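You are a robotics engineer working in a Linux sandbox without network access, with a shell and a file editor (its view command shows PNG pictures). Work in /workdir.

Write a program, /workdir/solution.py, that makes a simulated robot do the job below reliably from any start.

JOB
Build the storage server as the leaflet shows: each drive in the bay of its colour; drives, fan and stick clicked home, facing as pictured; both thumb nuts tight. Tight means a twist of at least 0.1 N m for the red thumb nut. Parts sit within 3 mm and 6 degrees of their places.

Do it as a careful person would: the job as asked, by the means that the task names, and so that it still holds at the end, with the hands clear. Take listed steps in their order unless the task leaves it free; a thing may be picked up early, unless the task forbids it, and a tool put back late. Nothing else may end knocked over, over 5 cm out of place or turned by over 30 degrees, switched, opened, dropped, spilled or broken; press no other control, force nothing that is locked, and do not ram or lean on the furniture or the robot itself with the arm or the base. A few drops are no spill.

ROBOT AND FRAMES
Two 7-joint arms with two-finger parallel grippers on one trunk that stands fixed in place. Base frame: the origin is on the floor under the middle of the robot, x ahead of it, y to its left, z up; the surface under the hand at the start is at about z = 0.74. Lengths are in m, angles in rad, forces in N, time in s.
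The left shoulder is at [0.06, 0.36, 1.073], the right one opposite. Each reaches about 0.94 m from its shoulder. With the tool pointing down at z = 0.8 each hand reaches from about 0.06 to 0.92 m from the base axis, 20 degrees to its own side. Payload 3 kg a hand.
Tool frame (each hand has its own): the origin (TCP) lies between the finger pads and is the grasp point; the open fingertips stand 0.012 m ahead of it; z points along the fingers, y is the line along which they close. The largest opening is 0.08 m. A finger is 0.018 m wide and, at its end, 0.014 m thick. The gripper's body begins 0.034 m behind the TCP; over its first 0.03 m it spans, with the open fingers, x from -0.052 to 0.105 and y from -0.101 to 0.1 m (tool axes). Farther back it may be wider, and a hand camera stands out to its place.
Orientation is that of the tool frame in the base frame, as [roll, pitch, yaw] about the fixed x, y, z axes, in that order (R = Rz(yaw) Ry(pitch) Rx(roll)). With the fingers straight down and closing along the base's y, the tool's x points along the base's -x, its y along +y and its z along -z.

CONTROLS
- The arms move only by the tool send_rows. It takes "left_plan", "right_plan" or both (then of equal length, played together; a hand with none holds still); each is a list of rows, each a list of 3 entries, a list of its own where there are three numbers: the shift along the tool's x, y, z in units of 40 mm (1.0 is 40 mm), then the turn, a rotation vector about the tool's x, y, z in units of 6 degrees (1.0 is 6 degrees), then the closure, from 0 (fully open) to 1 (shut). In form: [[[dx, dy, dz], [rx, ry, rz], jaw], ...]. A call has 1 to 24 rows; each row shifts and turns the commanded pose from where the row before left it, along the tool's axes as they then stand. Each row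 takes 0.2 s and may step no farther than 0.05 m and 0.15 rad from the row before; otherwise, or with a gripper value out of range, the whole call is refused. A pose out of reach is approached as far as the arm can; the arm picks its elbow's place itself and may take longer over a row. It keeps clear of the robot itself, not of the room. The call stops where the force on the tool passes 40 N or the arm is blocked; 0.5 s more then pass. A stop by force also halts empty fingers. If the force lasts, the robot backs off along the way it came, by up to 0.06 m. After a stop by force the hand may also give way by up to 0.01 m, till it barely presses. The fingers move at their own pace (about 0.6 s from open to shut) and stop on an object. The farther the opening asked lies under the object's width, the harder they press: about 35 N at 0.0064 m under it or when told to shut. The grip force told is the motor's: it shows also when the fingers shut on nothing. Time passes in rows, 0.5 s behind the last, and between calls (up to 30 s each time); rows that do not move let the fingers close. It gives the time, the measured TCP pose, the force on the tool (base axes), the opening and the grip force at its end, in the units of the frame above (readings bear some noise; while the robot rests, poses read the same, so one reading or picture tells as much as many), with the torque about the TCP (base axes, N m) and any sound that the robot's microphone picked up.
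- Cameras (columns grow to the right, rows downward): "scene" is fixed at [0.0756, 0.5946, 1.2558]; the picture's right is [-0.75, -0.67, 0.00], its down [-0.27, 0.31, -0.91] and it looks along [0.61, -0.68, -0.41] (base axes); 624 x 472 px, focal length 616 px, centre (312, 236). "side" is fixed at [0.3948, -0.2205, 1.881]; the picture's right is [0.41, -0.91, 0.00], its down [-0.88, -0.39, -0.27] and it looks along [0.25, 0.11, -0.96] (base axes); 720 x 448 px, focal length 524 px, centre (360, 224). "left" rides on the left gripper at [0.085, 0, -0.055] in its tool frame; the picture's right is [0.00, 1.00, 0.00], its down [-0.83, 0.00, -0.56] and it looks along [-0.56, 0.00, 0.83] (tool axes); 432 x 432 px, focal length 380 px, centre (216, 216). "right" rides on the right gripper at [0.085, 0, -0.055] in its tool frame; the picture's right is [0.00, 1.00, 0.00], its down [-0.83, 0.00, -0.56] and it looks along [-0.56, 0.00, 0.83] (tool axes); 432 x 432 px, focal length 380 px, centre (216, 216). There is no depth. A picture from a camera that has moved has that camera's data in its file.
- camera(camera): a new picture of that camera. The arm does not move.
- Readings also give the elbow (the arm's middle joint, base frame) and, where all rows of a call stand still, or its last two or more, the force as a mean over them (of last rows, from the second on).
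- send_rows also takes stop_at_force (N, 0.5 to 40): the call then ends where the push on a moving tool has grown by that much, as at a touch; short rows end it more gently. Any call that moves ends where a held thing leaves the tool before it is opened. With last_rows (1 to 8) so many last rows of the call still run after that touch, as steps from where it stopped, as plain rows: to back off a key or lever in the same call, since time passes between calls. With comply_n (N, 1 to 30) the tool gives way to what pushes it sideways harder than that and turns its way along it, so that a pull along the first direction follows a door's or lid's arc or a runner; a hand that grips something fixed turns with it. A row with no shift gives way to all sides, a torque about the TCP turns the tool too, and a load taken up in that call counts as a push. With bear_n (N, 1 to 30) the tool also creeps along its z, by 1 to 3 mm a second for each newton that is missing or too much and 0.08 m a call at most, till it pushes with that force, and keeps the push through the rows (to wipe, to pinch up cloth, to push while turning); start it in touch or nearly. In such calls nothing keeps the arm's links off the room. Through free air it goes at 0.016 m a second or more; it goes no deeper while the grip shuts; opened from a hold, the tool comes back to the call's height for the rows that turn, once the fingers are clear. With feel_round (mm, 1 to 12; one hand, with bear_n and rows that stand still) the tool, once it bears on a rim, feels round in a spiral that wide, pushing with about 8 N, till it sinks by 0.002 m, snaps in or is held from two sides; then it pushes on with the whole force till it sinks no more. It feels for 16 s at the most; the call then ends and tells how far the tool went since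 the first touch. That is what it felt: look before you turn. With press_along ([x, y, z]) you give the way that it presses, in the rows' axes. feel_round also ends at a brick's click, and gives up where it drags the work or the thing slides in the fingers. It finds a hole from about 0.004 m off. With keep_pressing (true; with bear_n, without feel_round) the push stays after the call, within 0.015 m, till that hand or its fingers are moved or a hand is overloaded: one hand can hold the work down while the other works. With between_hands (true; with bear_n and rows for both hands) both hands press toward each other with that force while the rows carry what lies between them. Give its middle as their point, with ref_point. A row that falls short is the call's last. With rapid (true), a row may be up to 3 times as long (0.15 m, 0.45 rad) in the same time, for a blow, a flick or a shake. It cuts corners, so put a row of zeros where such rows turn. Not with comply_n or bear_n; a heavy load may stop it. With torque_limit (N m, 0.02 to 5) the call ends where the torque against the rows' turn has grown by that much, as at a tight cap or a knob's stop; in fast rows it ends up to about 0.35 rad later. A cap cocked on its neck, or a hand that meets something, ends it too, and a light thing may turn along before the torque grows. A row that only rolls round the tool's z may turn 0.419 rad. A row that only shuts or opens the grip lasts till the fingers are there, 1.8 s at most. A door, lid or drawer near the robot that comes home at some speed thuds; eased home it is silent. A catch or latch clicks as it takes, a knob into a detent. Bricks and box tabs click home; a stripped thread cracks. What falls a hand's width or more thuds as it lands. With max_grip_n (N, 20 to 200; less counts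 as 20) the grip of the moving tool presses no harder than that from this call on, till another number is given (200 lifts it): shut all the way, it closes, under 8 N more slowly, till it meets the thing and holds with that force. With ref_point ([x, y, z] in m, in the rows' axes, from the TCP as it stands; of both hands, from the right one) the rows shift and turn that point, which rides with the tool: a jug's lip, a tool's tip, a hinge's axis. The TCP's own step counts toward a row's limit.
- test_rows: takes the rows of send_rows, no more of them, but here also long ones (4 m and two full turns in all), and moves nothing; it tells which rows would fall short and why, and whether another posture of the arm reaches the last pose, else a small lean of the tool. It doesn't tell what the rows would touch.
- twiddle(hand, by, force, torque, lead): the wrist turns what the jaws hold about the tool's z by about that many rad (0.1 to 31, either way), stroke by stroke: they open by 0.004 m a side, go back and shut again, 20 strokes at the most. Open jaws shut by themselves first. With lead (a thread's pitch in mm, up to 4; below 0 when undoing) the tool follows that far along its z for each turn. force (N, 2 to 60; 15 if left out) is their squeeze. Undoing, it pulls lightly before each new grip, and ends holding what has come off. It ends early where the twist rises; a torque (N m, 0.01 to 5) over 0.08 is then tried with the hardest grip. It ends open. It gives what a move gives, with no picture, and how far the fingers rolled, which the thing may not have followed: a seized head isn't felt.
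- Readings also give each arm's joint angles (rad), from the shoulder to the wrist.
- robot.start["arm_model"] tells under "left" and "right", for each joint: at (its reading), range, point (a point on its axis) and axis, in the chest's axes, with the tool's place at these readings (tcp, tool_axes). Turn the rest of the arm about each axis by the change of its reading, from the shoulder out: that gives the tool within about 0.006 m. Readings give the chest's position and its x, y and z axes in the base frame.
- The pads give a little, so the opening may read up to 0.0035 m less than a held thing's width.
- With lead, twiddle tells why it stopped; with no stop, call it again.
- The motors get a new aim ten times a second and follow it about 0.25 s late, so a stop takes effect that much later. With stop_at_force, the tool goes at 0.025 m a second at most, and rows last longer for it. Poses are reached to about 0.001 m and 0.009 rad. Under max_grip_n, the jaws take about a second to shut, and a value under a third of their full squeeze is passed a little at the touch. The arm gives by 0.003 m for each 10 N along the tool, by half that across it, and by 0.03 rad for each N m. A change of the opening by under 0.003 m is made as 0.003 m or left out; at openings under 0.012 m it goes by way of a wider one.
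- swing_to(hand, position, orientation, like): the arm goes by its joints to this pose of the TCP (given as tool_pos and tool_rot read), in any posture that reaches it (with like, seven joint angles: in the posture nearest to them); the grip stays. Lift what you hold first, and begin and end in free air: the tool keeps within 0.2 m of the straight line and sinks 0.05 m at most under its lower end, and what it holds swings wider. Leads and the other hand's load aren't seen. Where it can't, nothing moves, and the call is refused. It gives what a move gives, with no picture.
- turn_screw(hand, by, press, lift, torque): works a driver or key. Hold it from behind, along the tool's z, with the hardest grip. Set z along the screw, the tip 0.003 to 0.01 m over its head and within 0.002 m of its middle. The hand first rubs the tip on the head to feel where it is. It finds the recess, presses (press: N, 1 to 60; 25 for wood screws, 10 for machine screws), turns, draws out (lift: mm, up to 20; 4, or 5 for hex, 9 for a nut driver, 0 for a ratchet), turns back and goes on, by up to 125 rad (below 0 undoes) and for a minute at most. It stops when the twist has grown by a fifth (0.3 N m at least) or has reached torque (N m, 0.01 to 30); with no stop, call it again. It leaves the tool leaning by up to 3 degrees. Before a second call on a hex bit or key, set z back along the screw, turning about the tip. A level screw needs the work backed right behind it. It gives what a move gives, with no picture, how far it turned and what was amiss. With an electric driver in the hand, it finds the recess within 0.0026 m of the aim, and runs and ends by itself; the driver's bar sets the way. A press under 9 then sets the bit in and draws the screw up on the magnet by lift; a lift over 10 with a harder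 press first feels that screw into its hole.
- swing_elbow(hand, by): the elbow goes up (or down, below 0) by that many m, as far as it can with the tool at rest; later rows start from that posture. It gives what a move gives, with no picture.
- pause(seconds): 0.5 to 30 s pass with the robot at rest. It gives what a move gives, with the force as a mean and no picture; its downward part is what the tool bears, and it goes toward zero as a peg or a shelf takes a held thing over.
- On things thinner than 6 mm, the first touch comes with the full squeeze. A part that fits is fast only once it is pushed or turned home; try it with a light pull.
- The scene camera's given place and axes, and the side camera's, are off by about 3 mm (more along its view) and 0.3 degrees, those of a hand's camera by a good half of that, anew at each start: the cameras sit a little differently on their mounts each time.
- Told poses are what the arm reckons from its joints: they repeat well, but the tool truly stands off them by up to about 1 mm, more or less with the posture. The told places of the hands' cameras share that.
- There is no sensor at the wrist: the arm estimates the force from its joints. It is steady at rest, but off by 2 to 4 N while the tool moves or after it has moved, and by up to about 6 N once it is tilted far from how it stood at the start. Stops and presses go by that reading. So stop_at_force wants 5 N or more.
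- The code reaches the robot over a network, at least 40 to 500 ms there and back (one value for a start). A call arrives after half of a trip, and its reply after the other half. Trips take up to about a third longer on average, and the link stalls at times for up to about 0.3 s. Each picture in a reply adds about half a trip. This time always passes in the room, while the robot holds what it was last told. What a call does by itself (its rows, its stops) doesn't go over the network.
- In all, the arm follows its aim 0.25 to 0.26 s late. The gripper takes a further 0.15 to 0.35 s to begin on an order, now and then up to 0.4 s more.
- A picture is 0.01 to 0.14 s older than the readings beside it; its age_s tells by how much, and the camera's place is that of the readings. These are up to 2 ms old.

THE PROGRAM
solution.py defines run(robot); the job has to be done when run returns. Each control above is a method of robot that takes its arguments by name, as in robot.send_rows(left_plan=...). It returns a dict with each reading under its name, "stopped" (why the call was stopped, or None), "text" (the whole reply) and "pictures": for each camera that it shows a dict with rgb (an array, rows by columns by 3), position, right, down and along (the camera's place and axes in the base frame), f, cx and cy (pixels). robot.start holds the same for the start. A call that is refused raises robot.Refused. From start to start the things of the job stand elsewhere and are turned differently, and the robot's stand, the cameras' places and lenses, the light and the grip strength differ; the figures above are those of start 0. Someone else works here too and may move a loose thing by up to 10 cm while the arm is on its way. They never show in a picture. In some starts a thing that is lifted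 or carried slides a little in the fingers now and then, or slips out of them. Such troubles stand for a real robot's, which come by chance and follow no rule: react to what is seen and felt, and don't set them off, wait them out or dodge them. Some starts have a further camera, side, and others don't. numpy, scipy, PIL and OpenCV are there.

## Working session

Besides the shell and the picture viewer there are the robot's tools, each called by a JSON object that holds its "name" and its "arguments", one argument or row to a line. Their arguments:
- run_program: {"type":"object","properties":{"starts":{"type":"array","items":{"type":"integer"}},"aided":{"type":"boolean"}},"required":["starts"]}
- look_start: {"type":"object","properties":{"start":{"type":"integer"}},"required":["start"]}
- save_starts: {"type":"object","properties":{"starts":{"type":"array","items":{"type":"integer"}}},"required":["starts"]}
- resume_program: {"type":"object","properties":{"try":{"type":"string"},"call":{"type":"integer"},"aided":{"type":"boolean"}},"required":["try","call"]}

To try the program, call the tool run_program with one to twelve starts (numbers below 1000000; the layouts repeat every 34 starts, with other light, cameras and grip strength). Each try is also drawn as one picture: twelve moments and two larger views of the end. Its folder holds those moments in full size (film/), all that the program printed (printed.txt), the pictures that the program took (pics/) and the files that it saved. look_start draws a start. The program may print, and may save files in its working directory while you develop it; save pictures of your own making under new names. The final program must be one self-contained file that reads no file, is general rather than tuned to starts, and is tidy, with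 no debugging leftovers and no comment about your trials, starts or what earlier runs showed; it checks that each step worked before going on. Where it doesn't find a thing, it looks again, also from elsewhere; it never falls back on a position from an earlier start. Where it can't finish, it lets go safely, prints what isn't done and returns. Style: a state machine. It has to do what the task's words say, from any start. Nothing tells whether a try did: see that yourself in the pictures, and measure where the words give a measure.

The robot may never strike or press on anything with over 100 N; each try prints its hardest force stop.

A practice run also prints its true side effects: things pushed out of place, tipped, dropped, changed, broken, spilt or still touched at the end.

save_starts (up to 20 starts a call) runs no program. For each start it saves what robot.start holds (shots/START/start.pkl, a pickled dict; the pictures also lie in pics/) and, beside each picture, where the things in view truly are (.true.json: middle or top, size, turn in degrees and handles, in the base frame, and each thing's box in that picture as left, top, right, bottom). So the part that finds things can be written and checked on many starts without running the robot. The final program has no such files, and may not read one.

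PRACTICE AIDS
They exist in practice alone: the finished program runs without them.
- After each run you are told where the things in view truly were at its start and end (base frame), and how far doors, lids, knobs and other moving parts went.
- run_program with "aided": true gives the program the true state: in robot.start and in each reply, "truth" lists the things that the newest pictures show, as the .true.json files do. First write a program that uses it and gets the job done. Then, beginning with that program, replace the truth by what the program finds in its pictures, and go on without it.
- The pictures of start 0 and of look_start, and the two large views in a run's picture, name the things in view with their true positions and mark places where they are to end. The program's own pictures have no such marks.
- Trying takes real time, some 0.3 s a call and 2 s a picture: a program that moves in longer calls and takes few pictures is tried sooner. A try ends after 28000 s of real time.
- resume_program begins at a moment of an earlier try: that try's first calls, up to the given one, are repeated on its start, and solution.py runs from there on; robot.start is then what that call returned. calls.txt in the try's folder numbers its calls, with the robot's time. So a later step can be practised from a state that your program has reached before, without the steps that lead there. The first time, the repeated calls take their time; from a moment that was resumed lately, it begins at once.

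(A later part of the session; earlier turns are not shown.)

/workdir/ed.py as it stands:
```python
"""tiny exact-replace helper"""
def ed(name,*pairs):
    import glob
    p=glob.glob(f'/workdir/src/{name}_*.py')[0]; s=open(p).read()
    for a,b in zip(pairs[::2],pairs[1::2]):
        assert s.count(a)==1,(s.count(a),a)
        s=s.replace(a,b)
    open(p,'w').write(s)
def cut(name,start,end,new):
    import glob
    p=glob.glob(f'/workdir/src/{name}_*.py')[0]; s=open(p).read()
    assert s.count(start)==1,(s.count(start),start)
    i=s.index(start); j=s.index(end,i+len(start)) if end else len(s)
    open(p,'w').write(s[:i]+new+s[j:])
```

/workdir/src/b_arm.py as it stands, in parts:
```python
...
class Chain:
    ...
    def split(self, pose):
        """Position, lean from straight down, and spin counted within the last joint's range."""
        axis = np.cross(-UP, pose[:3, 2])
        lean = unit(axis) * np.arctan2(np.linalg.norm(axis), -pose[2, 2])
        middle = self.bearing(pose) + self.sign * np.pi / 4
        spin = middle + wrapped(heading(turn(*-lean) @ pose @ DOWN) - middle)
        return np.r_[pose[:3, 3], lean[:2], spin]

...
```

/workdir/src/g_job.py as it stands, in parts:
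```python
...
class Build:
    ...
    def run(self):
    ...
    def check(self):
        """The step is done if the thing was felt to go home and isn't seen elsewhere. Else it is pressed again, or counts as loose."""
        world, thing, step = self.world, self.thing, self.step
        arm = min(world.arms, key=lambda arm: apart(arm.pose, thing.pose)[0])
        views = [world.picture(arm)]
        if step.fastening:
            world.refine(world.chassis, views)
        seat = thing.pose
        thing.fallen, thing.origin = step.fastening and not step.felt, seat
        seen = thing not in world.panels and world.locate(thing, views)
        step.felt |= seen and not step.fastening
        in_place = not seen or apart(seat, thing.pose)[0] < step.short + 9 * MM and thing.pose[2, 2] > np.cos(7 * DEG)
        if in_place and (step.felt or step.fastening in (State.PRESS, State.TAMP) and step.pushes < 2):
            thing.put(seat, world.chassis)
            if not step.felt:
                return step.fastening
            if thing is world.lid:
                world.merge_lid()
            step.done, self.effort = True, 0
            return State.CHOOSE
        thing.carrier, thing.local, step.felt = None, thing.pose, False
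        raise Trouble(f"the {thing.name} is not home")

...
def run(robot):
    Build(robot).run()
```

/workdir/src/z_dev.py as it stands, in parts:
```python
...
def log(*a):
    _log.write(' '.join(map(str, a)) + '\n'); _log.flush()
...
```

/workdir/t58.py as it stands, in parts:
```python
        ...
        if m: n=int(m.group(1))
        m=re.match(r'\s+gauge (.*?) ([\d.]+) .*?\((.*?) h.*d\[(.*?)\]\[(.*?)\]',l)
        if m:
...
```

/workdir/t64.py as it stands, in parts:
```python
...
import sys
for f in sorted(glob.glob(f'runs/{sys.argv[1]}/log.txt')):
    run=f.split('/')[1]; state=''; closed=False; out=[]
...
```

{"name": "run_program", "arguments": {
  "starts": [1086,1087,1088,1089,1090,1091,1092,1093,1094,1095,1096,1097],
  "aided": true
}}

```text
start 1086: the program ran to its end; ended at 1087 s after 366 calls; force stops 0; side effects: none; picture: runs/040_start1086/film.png
truly, at the start (base frame, m): server chassis middle [0.751, -0.122, 0.812], turned -98.0 degrees; dust filter middle [0.775, 0.145, 0.792], turned -90.0 degrees; clear side panel middle [0.636, -0.42, 0.795], turned -90.0 degrees; clear side panel middle [0.684, -0.42, 0.795], turned -90.0 degrees; server lid middle [0.847, -0.483, 0.754], turned -90.0 degrees; red taped drive middle [0.66, 0.111, 0.794], turned -90.0 degrees; yellow taped drive middle [0.66, 0.205, 0.794], turned -90.0 degrees; green taped drive middle [0.66, 0.064, 0.794], turned -90.0 degrees; blue taped drive middle [0.66, 0.158, 0.794], turned -90.0 degrees; server fan middle [0.641, 0.307, 0.752], turned 173.0 degrees; red thumb nut middle [0.781, -0.3, 0.747], turned 63.0 degrees; red thumb nut middle [0.603, -0.224, 0.747], turned 149.0 degrees; purple boot stick middle [0.76, 0.205, 0.765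], turned -90.0 degrees
truly, at the end (base frame, m): server chassis middle [0.653, -0.127, 0.812], turned -90.0 degrees; dust filter middle [0.668, -0.042, 0.816], turned -90.0 degrees; clear side panel middle [0.616, -0.127, 0.819], turned -90.0 degrees; clear side panel middle [0.722, -0.128, 0.819], turned -90.0 degrees; server lid middle [0.667, -0.127, 0.886], turned -91.0 degrees; red taped drive middle [0.667, -0.079, 0.82], turned -90.0 degrees; yellow taped drive middle [0.667, -0.111, 0.82], turned -91.0 degrees; green taped drive middle [0.667, -0.143, 0.82], turned -90.0 degrees; blue taped drive middle [0.77, -0.145, 0.747], turned -87.0 degrees; server fan middle [0.666, -0.214, 0.808], turned -90.0 degrees; red thumb nut middle [0.781, -0.3, 0.747], turned 63.0 degrees; red thumb nut middle [0.645, -0.572, 0.747], turned 148.0 degrees; purple boot stick middle [0.76, 0.205, 0.765], turned -90.0 degrees; leaflet middle [1.049, -0.19, 0.873], turned -90.0 degrees
truly, parts that move: shipping carton right flap turns from 0 (shut) to 200 (open) degrees: 150 at the start, 150 to 150 on the way, 150 at the end
CARRY: the blue drive slipped out
CARRY: the dust filter slipped out
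^^^^^^^^^^^^^^^^^^^^^^^^
  File "solution.py", line 1287, in locate
    match = best_fit(thing.shape, guesses, views, others, depths, rank == 0, thing.fallen)
  File "solution.py", line 2336, in best_fit
    p, m = _bf(shape, guesses, *a, **k); _marks.append(round(m, 2)); return p, m
           ~~~^^^^^^^^^^^^^^^^^^^^^^^^^
  File "solution.py", line 795, in best_fit
    results.append((pose, float(np.sqrt(likeness(pose) * share)) - 0.05 * askew))
                                                                   ~~~~~^~~~~~~
TypeError: unsupported operand type(s) for *: 'float' and 'NoneType'

start 1087: the program ran to its end; ended at 1108 s after 392 calls; force stops 0; side effects: none; picture: runs/040_start1087/film.png
truly, at the start (base frame, m): server chassis middle [0.76, -0.137, 0.812], turned -76.0 degrees; dust filter middle [0.725, 0.145, 0.792], turned -90.0 degrees; clear side panel middle [0.586, -0.42, 0.795], turned -90.0 degrees; clear side panel middle [0.634, -0.42, 0.795], turned -90.0 degrees; server lid middle [0.767, -0.461, 0.754], turned -85.0 degrees; red taped drive middle [0.61, 0.111, 0.794], turned -90.0 degrees; yellow taped drive middle [0.61, 0.205, 0.794], turned -90.0 degrees; green taped drive middle [0.61, 0.064, 0.794], turned -90.0 degrees; blue taped drive middle [0.61, 0.158, 0.794], turned -90.0 degrees; server fan middle [0.81, 0.246, 0.755], turned 5.0 degrees; red thumb nut middle [0.588, -0.232, 0.747], turned -69.0 degrees; red thumb nut middle [0.577, -0.116, 0.747], turned 57.0 degrees; purple boot stick middle [0.71, 0.205, 0.765], turned -90.0 degrees
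truly, at the end (base frame, m): server chassis middle [0.601, -0.126, 0.812], turned -86.0 degrees; dust filter middle [0.61, -0.04, 0.816], turned -86.0 degrees; clear side panel middle [0.561, -0.129, 0.819], turned -86.0 degrees; clear side panel middle [0.67, -0.122, 0.819], turned -86.0 degrees; server lid middle [0.616, -0.125, 0.886], turned -86.0 degrees; red taped drive middle [0.612, -0.077, 0.82], turned -87.0 degrees; yellow taped drive middle [0.614, -0.109, 0.82], turned -86.0 degrees; green taped drive middle [0.616, -0.141, 0.82], turned -86.0 degrees; blue taped drive middle [0.619, -0.173, 0.82], turned -86.0 degrees; server fan middle [0.621, -0.212, 0.808], turned -86.0 degrees; red thumb nut middle [0.593, -0.593, 0.747], turned -75.0 degrees; red thumb nut middle [0.694, -0.513, 0.747], turned 117.0 degrees; purple boot stick middle [0.71, 0.205, 0.765], turned -90.0 degrees; leaflet middle [0.989, -0.208, 0.873], turned -89.0 degrees
truly, parts that move: shipping carton right flap turns from 0 (shut) to 200 (open) degrees: 150 at the start, 150 to 150 on the way, 150 at the end
CARRY: the green drive slipped out
CARRY: the fan slipped out
CARRY: the dust filter slipped out
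^^^^^^^^^^^^^^^^^^^^^^^^
  File "solution.py", line 1287, in locate
    match = best_fit(thing.shape, guesses, views, others, depths, rank == 0, thing.fallen)
  File "solution.py", line 2336, in best_fit
    p, m = _bf(shape, guesses, *a, **k); _marks.append(round(m, 2)); return p, m
           ~~~^^^^^^^^^^^^^^^^^^^^^^^^^
  File "solution.py", line 795, in best_fit
    results.append((pose, float(np.sqrt(likeness(pose) * share)) - 0.05 * askew))
                                                                   ~~~~~^~~~~~~
TypeError: unsupported operand type(s) for *: 'float' and 'NoneType'

start 1088: the program ran to its end; ended at 746 s after 260 calls; force stops 0; side effects: none; picture: runs/040_start1088/film.png
truly, at the start (base frame, m): server chassis middle [0.834, -0.164, 0.812], turned 95.0 degrees; dust filter middle [0.775, 0.145, 0.792], turned -90.0 degrees; clear side panel middle [0.636, -0.42, 0.795], turned -90.0 degrees; clear side panel middle [0.684, -0.42, 0.795], turned -90.0 degrees; server lid middle [0.814, -0.464, 0.754], turned 74.0 degrees; red taped drive middle [0.66, 0.111, 0.794], turned -90.0 degrees; yellow taped drive middle [0.66, 0.205, 0.794], turned -90.0 degrees; green taped drive middle [0.66, 0.064, 0.794], turned -90.0 degrees; blue taped drive middle [0.66, 0.158, 0.794], turned -90.0 degrees; server fan middle [0.704, 0.297, 0.752], turned -61.0 degrees; red thumb nut middle [0.596, 0.226, 0.747], turned -63.0 degrees; red thumb nut middle [0.576, -0.333, 0.747], turned 96.0 degrees; purple boot stick middle [0.76, 0.205, 0.765], turned -90.0 degrees
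truly, at the end (base frame, m): server chassis middle [0.655, -0.129, 0.812], turned -93.0 degrees; dust filter middle [0.901, 0.018, 0.743], turned -178.0 degrees; clear side panel middle [0.618, -0.127, 0.819], turned -93.0 degrees; clear side panel middle [0.72, -0.132, 0.819], turned -93.0 degrees; server lid middle [0.669, -0.13, 0.886], turned 87.0 degrees; red taped drive middle [0.671, -0.082, 0.82], turned -93.0 degrees; yellow taped drive middle [0.67, -0.114, 0.82], turned -92.0 degrees; green taped drive middle [0.668, -0.146, 0.82], turned -93.0 degrees; blue taped drive middle [0.667, -0.178, 0.82], turned -93.0 degrees; server fan middle [0.665, -0.217, 0.808], turned -93.0 degrees; red thumb nut middle [0.596, 0.226, 0.747], turned -63.0 degrees; red thumb nut middle [0.576, -0.333, 0.747], turned 96.0 degrees; purple boot stick middle [0.76, 0.205, 0.765], turned -90.0 degrees; leaflet middle [1.064, -0.099, 0.873], turned -90.0 degrees
truly, parts that move: shipping carton right flap turns from 0 (shut) to 200 (open) degrees: 150 at the start, 150 to 150 on the way, 150 at the end
CARRY: the dust filter slipped out
CHOOSE: no way to take the dust filter
CHOOSE: no way to take the dust filter
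CHOOSE: no way to take the dust filter
CHOOSE: no way to take the dust filter
CHOOSE: no way to take the dust filter
CHOOSE: no way to take the dust filter
CHOOSE: no way to take the dust filter
^^^^^^^^^^^^^^^^^^^^^^^^
  File "solution.py", line 1287, in locate
    match = best_fit(thing.shape, guesses, views, others, depths, rank == 0, thing.fallen)
  File "solution.py", line 2336, in best_fit
    p, m = _bf(shape, guesses, *a, **k); _marks.append(round(m, 2)); return p, m
           ~~~^^^^^^^^^^^^^^^^^^^^^^^^^
  File "solution.py", line 795, in best_fit
    results.append((pose, float(np.sqrt(likeness(pose) * share)) - 0.05 * askew))
                                                                   ~~~~~^~~~~~~
TypeError: unsupported operand type(s) for *: 'float' and 'NoneType'

start 1089: the program ran to its end; ended at 1618 s after 484 calls; force stops 0; side effects: none; picture: runs/040_start1089/film.png
truly, at the start (base frame, m): server chassis middle [0.779, -0.148, 0.812], turned 77.0 degrees; dust filter middle [0.775, 0.145, 0.792], turned -90.0 degrees; clear side panel middle [0.636, -0.42, 0.795], turned -90.0 degrees; clear side panel middle [0.684, -0.42, 0.795], turned -90.0 degrees; server lid middle [0.828, -0.446, 0.754], turned -83.0 degrees; red taped drive middle [0.66, 0.111, 0.794], turned -90.0 degrees; yellow taped drive middle [0.66, 0.205, 0.794], turned -90.0 degrees; green taped drive middle [0.66, 0.064, 0.794], turned -90.0 degrees; blue taped drive middle [0.66, 0.158, 0.794], turned -90.0 degrees; server fan middle [0.87, 0.235, 0.755], turned 20.0 degrees; red thumb nut middle [0.642, -0.254, 0.747], turned 55.0 degrees; red thumb nut middle [0.578, 0.175, 0.747], turned -21.0 degrees; purple boot stick middle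 [0.76, 0.205, 0.765], turned -90.0 degrees
truly, at the end (base frame, m): server chassis middle [0.652, -0.133, 0.812], turned -85.0 degrees; dust filter middle [0.659, -0.047, 0.816], turned -85.0 degrees; clear side panel middle [0.614, -0.136, 0.819], turned -85.0 degrees; clear side panel middle [0.72, -0.127, 0.819], turned -85.0 degrees; server lid middle [0.666, -0.132, 0.886], turned -85.0 degrees; red taped drive middle [0.662, -0.084, 0.82], turned -86.0 degrees; yellow taped drive middle [0.872, -0.071, 0.747], turned -11.0 degrees; green taped drive middle [0.667, -0.148, 0.82], turned -85.0 degrees; blue taped drive middle [0.67, -0.179, 0.82], turned -85.0 degrees; server fan middle [0.771, 0.043, 0.764], turned 90.0 degrees; red thumb nut middle [0.646, -0.594, 0.747], turned 54.0 degrees; red thumb nut middle [0.578, 0.175, 0.747], turned -21.0 degrees; purple boot stick middle [0.76, 0.205, 0.765], turned -90.0 degrees; leaflet middle [1.047, -0.057, 0.873], turned -88.0 degrees
truly, parts that move: shipping carton right flap turns from 0 (shut) to 200 (open) degrees: 150 at the start, 150 to 150 on the way, 150 at the end
CARRY: the blue drive slipped out
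CARRY: the yellow drive slipped out
CHOOSE: no way to take the yellow drive
CHOOSE: no way to take the yellow drive
CHOOSE: no way to take the yellow drive
CHOOSE: no way to take the yellow drive
CHOOSE: no way to take the yellow drive
CHOOSE: no way to take the yellow drive
CHOOSE: no way to take the yellow drive
CHOOSE: no way to take the yellow drive
CARRY: the fan slipped out
SURVEY: not found: fan
SURVEY: not found: fan
SURVEY: not found: fan
SURVEY: not found: fan
SURVEY: not found: fan
^^^^^^^^^^^^^^^^^^^^^^^^
  File "solution.py", line 1287, in locate
    match = best_fit(thing.shape, guesses, views, others, depths, rank == 0, thing.fallen)
  File "solution.py", line 2336, in best_fit
    p, m = _bf(shape, guesses, *a, **k); _marks.append(round(m, 2)); return p, m
           ~~~^^^^^^^^^^^^^^^^^^^^^^^^^
  File "solution.py", line 795, in best_fit
    results.append((pose, float(np.sqrt(likeness(pose) * share)) - 0.05 * askew))
                                                                   ~~~~~^~~~~~~
TypeError: unsupported operand type(s) for *: 'float' and 'NoneType'

start 1090: the program ran to its end; ended at 1303 s after 420 calls; force stops 0; side effects: none; picture: runs/040_start1090/film.png
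truly, at the start (base frame, m): server chassis middle [0.726, -0.04, 0.812], turned -89.0 degrees; dust filter middle [0.725, 0.245, 0.792], turned -90.0 degrees; clear side panel middle [0.586, -0.32, 0.795], turned -90.0 degrees; clear side panel middle [0.634, -0.32, 0.795], turned -90.0 degrees; server lid middle [0.794, -0.335, 0.754], turned -105.0 degrees; red taped drive middle [0.61, 0.211, 0.794], turned -90.0 degrees; yellow taped drive middle [0.61, 0.305, 0.794], turned -90.0 degrees; green taped drive middle [0.61, 0.164, 0.794], turned -90.0 degrees; blue taped drive middle [0.61, 0.258, 0.794], turned -90.0 degrees; server fan middle [0.58, -0.11, 0.752], turned -117.0 degrees; red thumb nut middle [0.608, 0.088, 0.747], turned 121.0 degrees; red thumb nut middle [0.848, -0.085, 0.747], turned 101.0 degrees; purple boot stick middle [0.71, 0.305, 0.765], turned -90.0 degrees
truly, at the end (base frame, m): server chassis middle [0.603, -0.03, 0.812], turned -90.0 degrees; dust filter middle [0.617, 0.056, 0.816], turned -90.0 degrees; clear side panel middle [0.562, -0.03, 0.819], turned -90.0 degrees; clear side panel middle [0.671, -0.03, 0.819], turned -90.0 degrees; server lid middle [0.617, -0.03, 0.886], turned -90.0 degrees; red taped drive middle [0.617, 0.018, 0.82], turned -89.0 degrees; yellow taped drive middle [0.617, -0.014, 0.82], turned -89.0 degrees; green taped drive middle [0.617, -0.046, 0.82], turned -89.0 degrees; blue taped drive middle [0.617, -0.078, 0.82], turned -89.0 degrees; server fan middle [0.617, -0.117, 0.808], turned -90.0 degrees; red thumb nut middle [0.697, -0.292, 0.747], turned -179.0 degrees; red thumb nut middle [0.677, -0.473, 0.747], turned -79.0 degrees; purple boot stick middle [0.71, 0.305, 0.765], turned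 -90.0 degrees; leaflet middle [0.992, 0.041, 0.873], turned -91.0 degrees
truly, parts that move: shipping carton right flap turns from 0 (shut) to 200 (open) degrees: 150 at the start, 150 to 150 on the way, 150 at the end
CARRY: the blue drive slipped out
CARRY: the yellow drive slipped out
CARRY: the dust filter slipped out
^^^^^^^^^^^^^^^^^^^^^^^^
  File "solution.py", line 1287, in locate
    match = best_fit(thing.shape, guesses, views, others, depths, rank == 0, thing.fallen)
  File "solution.py", line 2336, in best_fit
    p, m = _bf(shape, guesses, *a, **k); _marks.append(round(m, 2)); return p, m
           ~~~^^^^^^^^^^^^^^^^^^^^^^^^^
  File "solution.py", line 795, in best_fit
    results.append((pose, float(np.sqrt(likeness(pose) * share)) - 0.05 * askew))
                                                                   ~~~~~^~~~~~~
TypeError: unsupported operand type(s) for *: 'float' and 'NoneType'

start 1091: the program ran to its end; ended at 1118 s after 391 calls; force stops 1, the hardest at 43 N; side effects: none; picture: runs/040_start1091/film.png
truly, at the start (base frame, m): server chassis middle [0.683, -0.069, 0.812], turned -92.0 degrees; dust filter middle [0.725, 0.195, 0.792], turned -90.0 degrees; clear side panel middle [0.586, -0.37, 0.795], turned -90.0 degrees; clear side panel middle [0.634, -0.37, 0.795], turned -90.0 degrees; server lid middle [0.786, -0.403, 0.754], turned -108.0 degrees; red taped drive middle [0.61, 0.161, 0.794], turned -90.0 degrees; yellow taped drive middle [0.61, 0.255, 0.794], turned -90.0 degrees; green taped drive middle [0.61, 0.114, 0.794], turned -90.0 degrees; blue taped drive middle [0.61, 0.208, 0.794], turned -90.0 degrees; server fan middle [0.843, 0.198, 0.752], turned -90.0 degrees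; red thumb nut middle [0.836, -0.014, 0.747], turned 153.0 degrees; red thumb nut middle [0.548, 0.043, 0.747], turned 9.0 degrees; purple boot stick middle [0.71, 0.255, 0.765], turned -90.0 degrees
truly, at the end (base frame, m): server chassis middle [0.602, -0.078, 0.812], turned -89.0 degrees; dust filter middle [0.616, 0.006, 0.817], turned -89.0 degrees; clear side panel middle [0.565, -0.079, 0.819], turned -89.0 degrees; clear side panel middle [0.668, -0.077, 0.819], turned -89.0 degrees; server lid middle [0.616, -0.079, 0.886], turned -89.0 degrees; red taped drive middle [0.615, -0.03, 0.82], turned -90.0 degrees; yellow taped drive middle [0.616, -0.062, 0.82], turned -89.0 degrees; green taped drive middle [0.616, -0.094, 0.82], turned -89.0 degrees; blue taped drive middle [0.617, -0.126, 0.82], turned -89.0 degrees; server fan middle [0.618, -0.165, 0.808], turned -89.0 degrees; red thumb nut middle [0.696, -0.383, 0.747], turned -30.0 degrees; red thumb nut middle [0.594, -0.544, 0.747], turned 16.0 degrees; purple boot stick middle [0.71, 0.255, 0.765], turned -90.0 degrees; leaflet middle [1.005, -0.074, 0.873], turned -87.0 degrees
truly, parts that move: shipping carton right flap turns from 0 (shut) to 200 (open) degrees: 150 at the start, 150 to 150 on the way, 150 at the end
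CARRY: the blue drive slipped out
PICK: the blue drive is stuck
CARRY: the green drive slipped out
PICK: the left hand missed the fan
CARRY: the dust filter slipped out
PICK: the dust filter is stuck
^^^^^^^^^^^^^^^^^^^^^^^^
  File "solution.py", line 1287, in locate
    match = best_fit(thing.shape, guesses, views, others, depths, rank == 0, thing.fallen)
  File "solution.py", line 2336, in best_fit
    p, m = _bf(shape, guesses, *a, **k); _marks.append(round(m, 2)); return p, m
           ~~~^^^^^^^^^^^^^^^^^^^^^^^^^
  File "solution.py", line 795, in best_fit
    results.append((pose, float(np.sqrt(likeness(pose) * share)) - 0.05 * askew))
                                                                   ~~~~~^~~~~~~
TypeError: unsupported operand type(s) for *: 'float' and 'NoneType'

start 1092: the program ran to its end; ended at 1165 s after 353 calls; force stops 0; side effects: none; picture: runs/040_start1092/film.png
truly, at the start (base frame, m): server chassis middle [0.719, -0.184, 0.812], turned 101.0 degrees; dust filter middle [0.725, 0.095, 0.792], turned -90.0 degrees; clear side panel middle [0.586, -0.47, 0.795], turned -90.0 degrees; clear side panel middle [0.634, -0.47, 0.795], turned -90.0 degrees; server lid middle [0.756, -0.487, 0.754], turned 83.0 degrees; red taped drive middle [0.61, 0.061, 0.794], turned -90.0 degrees; yellow taped drive middle [0.61, 0.155, 0.794], turned -90.0 degrees; green taped drive middle [0.61, 0.014, 0.794], turned -90.0 degrees; blue taped drive middle [0.61, 0.108, 0.794], turned -90.0 degrees; server fan middle [0.84, 0.027, 0.752], turned 35.0 degrees; red thumb nut middle [0.563, -0.103, 0.747], turned 97.0 degrees; red thumb nut middle [0.557, -0.208, 0.747], turned 96.0 degrees; purple boot stick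 middle [0.71, 0.155, 0.765], turned -90.0 degrees
truly, at the end (base frame, m): server chassis middle [0.602, -0.177, 0.812], turned -95.0 degrees; dust filter middle [0.623, -0.094, 0.816], turned -95.0 degrees; clear side panel middle [0.561, -0.174, 0.819], turned -95.0 degrees; clear side panel middle [0.67, -0.183, 0.819], turned -95.0 degrees; server lid middle [0.615, -0.178, 0.886], turned 85.0 degrees; red taped drive middle [0.62, -0.131, 0.82], turned -95.0 degrees; yellow taped drive middle [0.617, -0.162, 0.82], turned -95.0 degrees; green taped drive middle [0.614, -0.194, 0.82], turned -95.0 degrees; blue taped drive middle [0.611, -0.226, 0.82], turned -95.0 degrees; server fan middle [0.608, -0.265, 0.808], turned -95.0 degrees; red thumb nut middle [0.676, 0.281, 0.747], turned 108.0 degrees; red thumb nut middle [0.618, -0.641, 0.747], turned 144.0 degrees; purple boot stick middle [0.71, 0.155, 0.765], turned -90.0 degrees; leaflet middle [1.012, -0.158, 0.873], turned -92.0 degrees
PICK: the thumb nut slipped out
CARRY: the green drive slipped out
^^^^^^^^^^^^^^^^^^^^^^^^
  File "solution.py", line 1287, in locate
    match = best_fit(thing.shape, guesses, views, others, depths, rank == 0, thing.fallen)
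  File "solution.py", line 2336, in best_fit
    p, m = _bf(shape, guesses, *a, **k); _marks.append(round(m, 2)); return p, m
           ~~~^^^^^^^^^^^^^^^^^^^^^^^^^
  File "solution.py", line 795, in best_fit
    results.append((pose, float(np.sqrt(likeness(pose) * share)) - 0.05 * askew))
                                                                   ~~~~~^~~~~~~
TypeError: unsupported operand type(s) for *: 'float' and 'NoneType'

start 1093: the program ran to its end; ended at 868 s after 308 calls; force stops 1, the hardest at 44 N; side effects: none; picture: runs/040_start1093/film.png
truly, at the start (base frame, m): server chassis middle [0.754, -0.11, 0.812], turned -90.0 degrees; dust filter middle [0.775, 0.145, 0.792], turned -90.0 degrees; clear side panel middle [0.636, -0.42, 0.795], turned -90.0 degrees; clear side panel middle [0.684, -0.42, 0.795], turned -90.0 degrees; server lid middle [0.914, -0.437, 0.754], turned 178.0 degrees; red taped drive middle [0.66, 0.111, 0.794], turned -90.0 degrees; yellow taped drive middle [0.66, 0.205, 0.794], turned -90.0 degrees; green taped drive middle [0.66, 0.064, 0.794], turned -90.0 degrees; blue taped drive middle [0.66, 0.158, 0.794], turned -90.0 degrees; server fan middle [0.86, 0.243, 0.755], turned 27.0 degrees; red thumb nut middle [0.62, -0.025, 0.747], turned -156.0 degrees; red thumb nut middle [0.897, -0.12, 0.747], turned -46.0 degrees; purple boot stick middle [0.76, 0.205, 0.765], turned -90.0 degrees
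truly, at the end (base frame, m): server chassis middle [0.65, -0.129, 0.812], turned -90.0 degrees; dust filter middle [0.665, -0.044, 0.816], turned -90.0 degrees; clear side panel middle [0.61, -0.129, 0.819], turned -90.0 degrees; clear side panel middle [0.719, -0.129, 0.819], turned -90.0 degrees; server lid middle [0.664, -0.129, 0.886], turned 90.0 degrees; red taped drive middle [0.664, -0.081, 0.82], turned -90.0 degrees; yellow taped drive middle [0.664, -0.113, 0.82], turned -90.0 degrees; green taped drive middle [0.664, -0.145, 0.82], turned -90.0 degrees; blue taped drive middle [0.664, -0.177, 0.82], turned -90.0 degrees; server fan middle [0.664, -0.216, 0.808], turned -90.0 degrees; red thumb nut middle [0.745, -0.43, 0.747], turned -95.0 degrees; red thumb nut middle [0.585, -0.37, 0.747], turned -105.0 degrees; purple boot stick middle [0.76, 0.205, 0.765], turned -90.0 degrees; leaflet middle [1.036, -0.093, 0.873], turned -89.0 degrees
PICK: the left hand missed the fan
^^^^^^^^^^^^^^^^^^^^^^^^
  File "solution.py", line 1287, in locate
    match = best_fit(thing.shape, guesses, views, others, depths, rank == 0, thing.fallen)
  File "solution.py", line 2336, in best_fit
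    p, m = _bf(shape, guesses, *a, **k); _marks.append(round(m, 2)); return p, m
           ~~~^^^^^^^^^^^^^^^^^^^^^^^^^
  File "solution.py", line 795, in best_fit
    results.append((pose, float(np.sqrt(likeness(pose) * share)) - 0.05 * askew))
                                                                   ~~~~~^~~~~~~
TypeError: unsupported operand type(s) for *: 'float' and 'NoneType'

start 1094: the program ran to its end; ended at 1200 s after 421 calls; force stops 3, the hardest at 43 N; side effects: none; picture: runs/040_start1094/film.png
truly, at the start (base frame, m): server chassis middle [0.684, 0.045, 0.812], turned -90.0 degrees; dust filter middle [0.725, 0.295, 0.792], turned -90.0 degrees; clear side panel middle [0.586, -0.27, 0.795], turned -90.0 degrees; clear side panel middle [0.634, -0.27, 0.795], turned -90.0 degrees; server lid middle [0.806, -0.32, 0.754], turned -25.0 degrees; red taped drive middle [0.61, 0.261, 0.794], turned -90.0 degrees; yellow taped drive middle [0.61, 0.355, 0.794], turned -90.0 degrees; green taped drive middle [0.61, 0.214, 0.794], turned -90.0 degrees; blue taped drive middle [0.61, 0.308, 0.794], turned -90.0 degrees; server fan middle [0.788, 0.385, 0.756], turned 37.0 degrees; red thumb nut middle [0.668, -0.121, 0.747], turned 130.0 degrees; red thumb nut middle [0.828, 0.137, 0.747], turned -39.0 degrees; purple boot stick middle [0.71, 0.355, 0.765], turned -90.0 degrees
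truly, at the end (base frame, m): server chassis middle [0.598, 0.022, 0.812], turned -92.0 degrees; dust filter middle [0.615, 0.106, 0.816], turned -92.0 degrees; clear side panel middle [0.561, 0.023, 0.819], turned -92.0 degrees; clear side panel middle [0.663, 0.02, 0.819], turned -92.0 degrees; server lid middle [0.612, 0.022, 0.886], turned -92.0 degrees; red taped drive middle [0.614, 0.07, 0.82], turned -92.0 degrees; yellow taped drive middle [0.613, 0.038, 0.82], turned -92.0 degrees; green taped drive middle [0.611, 0.006, 0.82], turned -92.0 degrees; blue taped drive middle [0.61, -0.026, 0.82], turned -92.0 degrees; server fan middle [0.609, -0.065, 0.808], turned -92.0 degrees; red thumb nut middle [0.736, -0.098, 0.747], turned -8.0 degrees; red thumb nut middle [0.715, 0.437, 0.747], turned -40.0 degrees; purple boot stick middle [0.71, 0.355, 0.765], turned -90.0 degrees; leaflet middle [0.972, 0.035, 0.873], turned -84.0 degrees
truly, parts that move: shipping carton right flap turns from 0 (shut) to 200 (open) degrees: 150 at the start, 150 to 150 on the way, 150 at the end
PICK: the left hand missed the fan
CARRY: the fan slipped out
CARRY: the dust filter slipped out
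INSERT: the lid did not reach its place
^^^^^^^^^^^^^^^^^^^^^^^^
  File "solution.py", line 1287, in locate
    match = best_fit(thing.shape, guesses, views, others, depths, rank == 0, thing.fallen)
  File "solution.py", line 2336, in best_fit
    p, m = _bf(shape, guesses, *a, **k); _marks.append(round(m, 2)); return p, m
           ~~~^^^^^^^^^^^^^^^^^^^^^^^^^
  File "solution.py", line 795, in best_fit
    results.append((pose, float(np.sqrt(likeness(pose) * share)) - 0.05 * askew))
                                                                   ~~~~~^~~~~~~
TypeError: unsupported operand type(s) for *: 'float' and 'NoneType'

start 1095: the program ran to its end; ended at 1330 s after 448 calls; force stops 2, the hardest at 40 N; side effects: none; picture: runs/040_start1095/film.png
truly, at the start (base frame, m): server chassis middle [0.729, -0.086, 0.812], turned 110.0 degrees; dust filter middle [0.725, 0.195, 0.792], turned -90.0 degrees; clear side panel middle [0.586, -0.37, 0.795], turned -90.0 degrees; clear side panel middle [0.634, -0.37, 0.795], turned -90.0 degrees; server lid middle [0.825, -0.466, 0.754], turned -27.0 degrees; red taped drive middle [0.61, 0.161, 0.794], turned -90.0 degrees; yellow taped drive middle [0.61, 0.255, 0.794], turned -90.0 degrees; green taped drive middle [0.61, 0.114, 0.794], turned -90.0 degrees; blue taped drive middle [0.61, 0.208, 0.794], turned -90.0 degrees; server fan middle [0.842, 0.345, 0.752], turned 177.0 degrees; red thumb nut middle [0.556, 0.047, 0.747], turned -138.0 degrees; red thumb nut middle [0.582, -0.016, 0.747], turned 72.0 degrees; purple boot stick middle [0.71, 0.255, 0.765], turned -90.0 degrees
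truly, at the end (base frame, m): server chassis middle [0.605, -0.079, 0.812], turned -93.0 degrees; dust filter middle [0.624, 0.005, 0.816], turned -93.0 degrees; clear side panel middle [0.565, -0.077, 0.819], turned -93.0 degrees; clear side panel middle [0.67, -0.083, 0.819], turned -93.0 degrees; server lid middle [0.619, -0.08, 0.886], turned -93.0 degrees; red taped drive middle [0.622, -0.032, 0.82], turned -93.0 degrees; yellow taped drive middle [0.62, -0.064, 0.82], turned -93.0 degrees; green taped drive middle [0.618, -0.096, 0.82], turned -93.0 degrees; blue taped drive middle [0.617, -0.128, 0.82], turned -93.0 degrees; server fan middle [0.615, -0.167, 0.808], turned -93.0 degrees; red thumb nut middle [0.698, -0.522, 0.747], turned -138.0 degrees; red thumb nut middle [0.598, -0.542, 0.747], turned 72.0 degrees; purple boot stick middle [0.71, 0.255, 0.765], turned -90.0 degrees; leaflet middle [1.009, -0.056, 0.873], turned -90.0 degrees
truly, parts that move: shipping carton right flap turns from 0 (shut) to 200 (open) degrees: 150 at the start, 150 to 150 on the way, 150 at the end
CARRY: the blue drive slipped out
CARRY: the green drive slipped out
CARRY: the yellow drive slipped out
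CARRY: the red drive slipped out
^^^^^^^^^^^^^^^^^^^^^^^^
  File "solution.py", line 1287, in locate
    match = best_fit(thing.shape, guesses, views, others, depths, rank == 0, thing.fallen)
  File "solution.py", line 2336, in best_fit
    p, m = _bf(shape, guesses, *a, **k); _marks.append(round(m, 2)); return p, m
           ~~~^^^^^^^^^^^^^^^^^^^^^^^^^
  File "solution.py", line 795, in best_fit
    results.append((pose, float(np.sqrt(likeness(pose) * share)) - 0.05 * askew))
                                                                   ~~~~~^~~~~~~
TypeError: unsupported operand type(s) for *: 'float' and 'NoneType'

start 1096: the program ran to its end; ended at 967 s after 330 calls; force stops 0; side effects: none; picture: runs/040_start1096/film.png
truly, at the start (base frame, m): server chassis middle [0.714, 0.037, 0.812], turned -90.0 degrees; dust filter middle [0.725, 0.295, 0.792], turned -90.0 degrees; clear side panel middle [0.586, -0.27, 0.795], turned -90.0 degrees; clear side panel middle [0.634, -0.27, 0.795], turned -90.0 degrees; server lid middle [0.799, -0.353, 0.754], turned 105.0 degrees; red taped drive middle [0.61, 0.261, 0.794], turned -90.0 degrees; yellow taped drive middle [0.61, 0.355, 0.794], turned -90.0 degrees; green taped drive middle [0.61, 0.214, 0.794], turned -90.0 degrees; blue taped drive middle [0.61, 0.308, 0.794], turned -90.0 degrees; server fan middle [0.871, 0.115, 0.752], turned 146.0 degrees; red thumb nut middle [0.595, -0.01, 0.747], turned -95.0 degrees; red thumb nut middle [0.59, -0.114, 0.747], turned -36.0 degrees; purple boot stick middle [0.71, 0.355, 0.765], turned -90.0 degrees; leaflet middle [1.017, 0.014, 0.873], turned -90.0 degrees
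truly, at the end (base frame, m): server chassis middle [0.603, 0.02, 0.812], turned -91.0 degrees; dust filter middle [0.618, 0.104, 0.816], turned -91.0 degrees; clear side panel middle [0.566, 0.02, 0.819], turned -91.0 degrees; clear side panel middle [0.672, 0.019, 0.819], turned -91.0 degrees; server lid middle [0.617, 0.02, 0.886], turned 90.0 degrees; red taped drive middle [0.618, 0.068, 0.82], turned -91.0 degrees; yellow taped drive middle [0.617, 0.036, 0.82], turned -91.0 degrees; green taped drive middle [0.617, 0.004, 0.82], turned -90.0 degrees; blue taped drive middle [0.617, -0.028, 0.82], turned -91.0 degrees; server fan middle [0.616, -0.067, 0.808], turned -91.0 degrees; red thumb nut middle [0.697, -0.382, 0.747], turned -94.0 degrees; red thumb nut middle [0.677, -0.423, 0.747], turned -5.0 degrees; purple boot stick middle [0.71, 0.355, 0.765], turned -90.0 degrees; leaflet middle [1.017, 0.014, 0.873], turned -90.0 degrees
truly, parts that move: shipping carton right flap turns from 0 (shut) to 200 (open) degrees: 150 at the start, 150 to 150 on the way, 150 at the end
CARRY: the dust filter slipped out
^^^^^^^^^^^^^^^^^^^^^^^^
  File "solution.py", line 1287, in locate
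    match = best_fit(thing.shape, guesses, views, others, depths, rank == 0, thing.fallen)
  File "solution.py", line 2336, in best_fit
    p, m = _bf(shape, guesses, *a, **k); _marks.append(round(m, 2)); return p, m
           ~~~^^^^^^^^^^^^^^^^^^^^^^^^^
  File "solution.py", line 795, in best_fit
    results.append((pose, float(np.sqrt(likeness(pose) * share)) - 0.05 * askew))
                                                                   ~~~~~^~~~~~~
TypeError: unsupported operand type(s) for *: 'float' and 'NoneType'

start 1097: the program ran to its end; ended at 1235 s after 413 calls; force stops 1, the hardest at 45 N; side effects: none; picture: runs/040_start1097/film.png
truly, at the start (base frame, m): server chassis middle [0.723, -0.067, 0.812], turned -85.0 degrees; dust filter middle [0.775, 0.195, 0.792], turned -90.0 degrees; clear side panel middle [0.636, -0.37, 0.795], turned -90.0 degrees; clear side panel middle [0.684, -0.37, 0.795], turned -90.0 degrees; server lid middle [0.837, -0.424, 0.754], turned -101.0 degrees; red taped drive middle [0.66, 0.161, 0.794], turned -90.0 degrees; yellow taped drive middle [0.66, 0.255, 0.794], turned -90.0 degrees; green taped drive middle [0.66, 0.114, 0.794], turned -90.0 degrees; blue taped drive middle [0.66, 0.208, 0.794], turned -90.0 degrees; server fan middle [0.844, 0.324, 0.755], turned 48.0 degrees; red thumb nut middle [0.593, 0.005, 0.747], turned -170.0 degrees; red thumb nut middle [0.573, -0.397, 0.747], turned 11.0 degrees; purple boot stick middle [0.76, 0.255, 0.765], turned -90.0 degrees
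truly, at the end (base frame, m): server chassis middle [0.653, -0.079, 0.812], turned -89.0 degrees; dust filter middle [0.666, 0.006, 0.816], turned -89.0 degrees; clear side panel middle [0.612, -0.079, 0.819], turned -89.0 degrees; clear side panel middle [0.718, -0.078, 0.819], turned -89.0 degrees; server lid middle [0.667, -0.078, 0.886], turned -89.0 degrees; red taped drive middle [0.666, -0.03, 0.82], turned -89.0 degrees; yellow taped drive middle [0.666, -0.062, 0.82], turned -89.0 degrees; green taped drive middle [0.667, -0.094, 0.82], turned -89.0 degrees; blue taped drive middle [0.667, -0.126, 0.82], turned -89.0 degrees; server fan middle [0.668, -0.165, 0.808], turned -89.0 degrees; red thumb nut middle [0.645, -0.523, 0.747], turned -173.0 degrees; red thumb nut middle [0.573, -0.397, 0.747], turned 11.0 degrees; purple boot stick middle [0.76, 0.255, 0.765], turned -90.0 degrees; leaflet middle [1.053, -0.099, 0.873], turned -86.0 degrees
CARRY: the blue drive slipped out
CARRY: the green drive slipped out
PICK: the fan slipped out
CARRY: the lid slipped out
^^^^^^^^^^^^^^^^^^^^^^^^
  File "solution.py", line 1287, in locate
    match = best_fit(thing.shape, guesses, views, others, depths, rank == 0, thing.fallen)
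  File "solution.py", line 2336, in best_fit
    p, m = _bf(shape, guesses, *a, **k); _marks.append(round(m, 2)); return p, m
           ~~~^^^^^^^^^^^^^^^^^^^^^^^^^
  File "solution.py", line 795, in best_fit
    results.append((pose, float(np.sqrt(likeness(pose) * share)) - 0.05 * askew))
                                                                   ~~~~~^~~~~~~
TypeError: unsupported operand type(s) for *: 'float' and 'NoneType'
```

```bash
cd /workdir && python - <<'E'
from ed import *
ed('g','thing.fallen, thing.origin = step.fastening and not step.felt, seat','thing.fallen, thing.origin = bool(step.fastening) and not step.felt, seat')
E
cat > drops.py <<'E'
"""drops.py GLOB: what became of each drop"""
import glob,re,sys
for f in sorted(glob.glob(f'runs/{sys.argv[1]}/log.txt')):
    L=open(f).read().split('\n'); run=f.split('/')[1]
    for i,l in enumerate(L):
        if not(l.startswith('TROUBLE') and 'slipped' in l): continue
        name=l[12:-12]; drop=[x for x in L[max(i-8,0):i] if x.startswith('DROP')]
        at=re.search(r'\((.*?) h',drop[0]).group(1) if drop else 'natural'
        ev=[]; end='?'; first=None
        for j in range(i+1,len(L)):
            x=L[j]
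            if first is None and x.strip().startswith('locate '+name) and 'True' in x: first=re.search(r'\((.*?)\)',x).group(1)
            if x.startswith('   plan '+name): ev.append(x.split()[len(name.split())+1][0]+('+' if 'via' in x else ''))
            if x.startswith('DRAG '+name): ev.append('d')
            if x.startswith('TROUBLE') and (name in x or 'hand' in x): ev.append('!'+('noway' if 'no way' in x else 'nf' if 'not found' in x else x.split()[-1] if name not in x else x[8:].replace(name,'').replace('the ','').strip()[:14]))
            if x.startswith('GAVEUP '+name): end='GAVEUP'; break
            if x.startswith('CHECK '+name) and not any(y.startswith(('TROUBLE','PRESS','TAMP')) for y in L[j+1:j+5]): end='ok'; break
        ev=[e for k,e in enumerate(ev) if not k or e!=ev[k-1] or e[0]!='!']
        print(run[-4:],i,name.split()[-1],re.sub(r'\.\d','',at),'>',re.sub(r'\.\d','',first or '-'),' '.join(ev),end)
E
python drops.py '040*'
```

```text
1086 96 drive 718,-42,93 > 751,-31,31 h-179 l88 d d d d d GAVEUP
1086 415 filter 668,-41,79 > 666,-41,42 h-90 l1 s ok
1087 169 drive 615,-141,93 > 612,-141,29 h-86 l1 s ok
1087 333 fan 753,-156,29 > 752,-163,15 h-61 l88 r+ r+ s+ s ok
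1087 469 filter 611,-40,79 > 607,-40,28 h-85 l2 s ok
1088 310 filter 752,106,55 > 854,15,4 h16 l89 !noway GAVEUP
1089 113 drive 701,27,113 > 658,19,36 h-87 l89 r s ok
1089 249 drive 725,-21,93 > 825,-62,8 h-179 l89 !noway GAVEUP
1089 436 fan 709,57,56 > - !nf GAVEUP
1090 202 drive 698,136,92 > 699,118,0 h-89 l0 s ok
1090 314 drive 703,210,93 > 707,227,4 h-92 l0 s ok
1090 473 filter 628,55,79 > 563,55,94 h-90 l68 s+ s+ s ok
1091 119 drive natural > 638,237,7 h-90 l32 s !is stuck s ok
1091 209 drive 618,105,55 > 610,112,11 h-90 l6 s ok
1091 447 filter natural > 871,191,0 h-90 l0 s !is stuck s ok
1092 76 nut natural > 563,-206,0 h-90 l0 r r ?
1092 222 drive 614,-194,93 > 613,-194,28 h-95 l0 s ok
1094 355 fan 704,-171,32 > 736,-184,13 h29 l89 r+ r s ok
1094 482 filter 713,286,55 > 713,273,4 h-90 l0 s ok
1095 139 drive 698,198,130 > 879,-164,8 h-46 l89 d s ok
1095 221 drive 618,106,54 > 629,95,4 h-90 l0 s ok
1095 288 drive 680,225,100 > 696,215,38 h-85 l88 d d d s+ s ok
1095 406 drive 656,1,83 > 650,-32,33 h-93 l10 s s s ok
1096 332 filter 677,149,60 > 730,143,40 h-90 l89 s+ s ok
1097 122 drive 721,16,93 > 809,-39,8 h-170 l89 s+ s ok
1097 211 drive 717,63,68 > 730,53,10 h-65 l73 s+ s ok
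1097 370 fan natural > 881,342,12 h50 l89 r+ s+ s ok
1097 603 lid 806,-370,27 > 807,-356,0 h-100 l0 s ok
```

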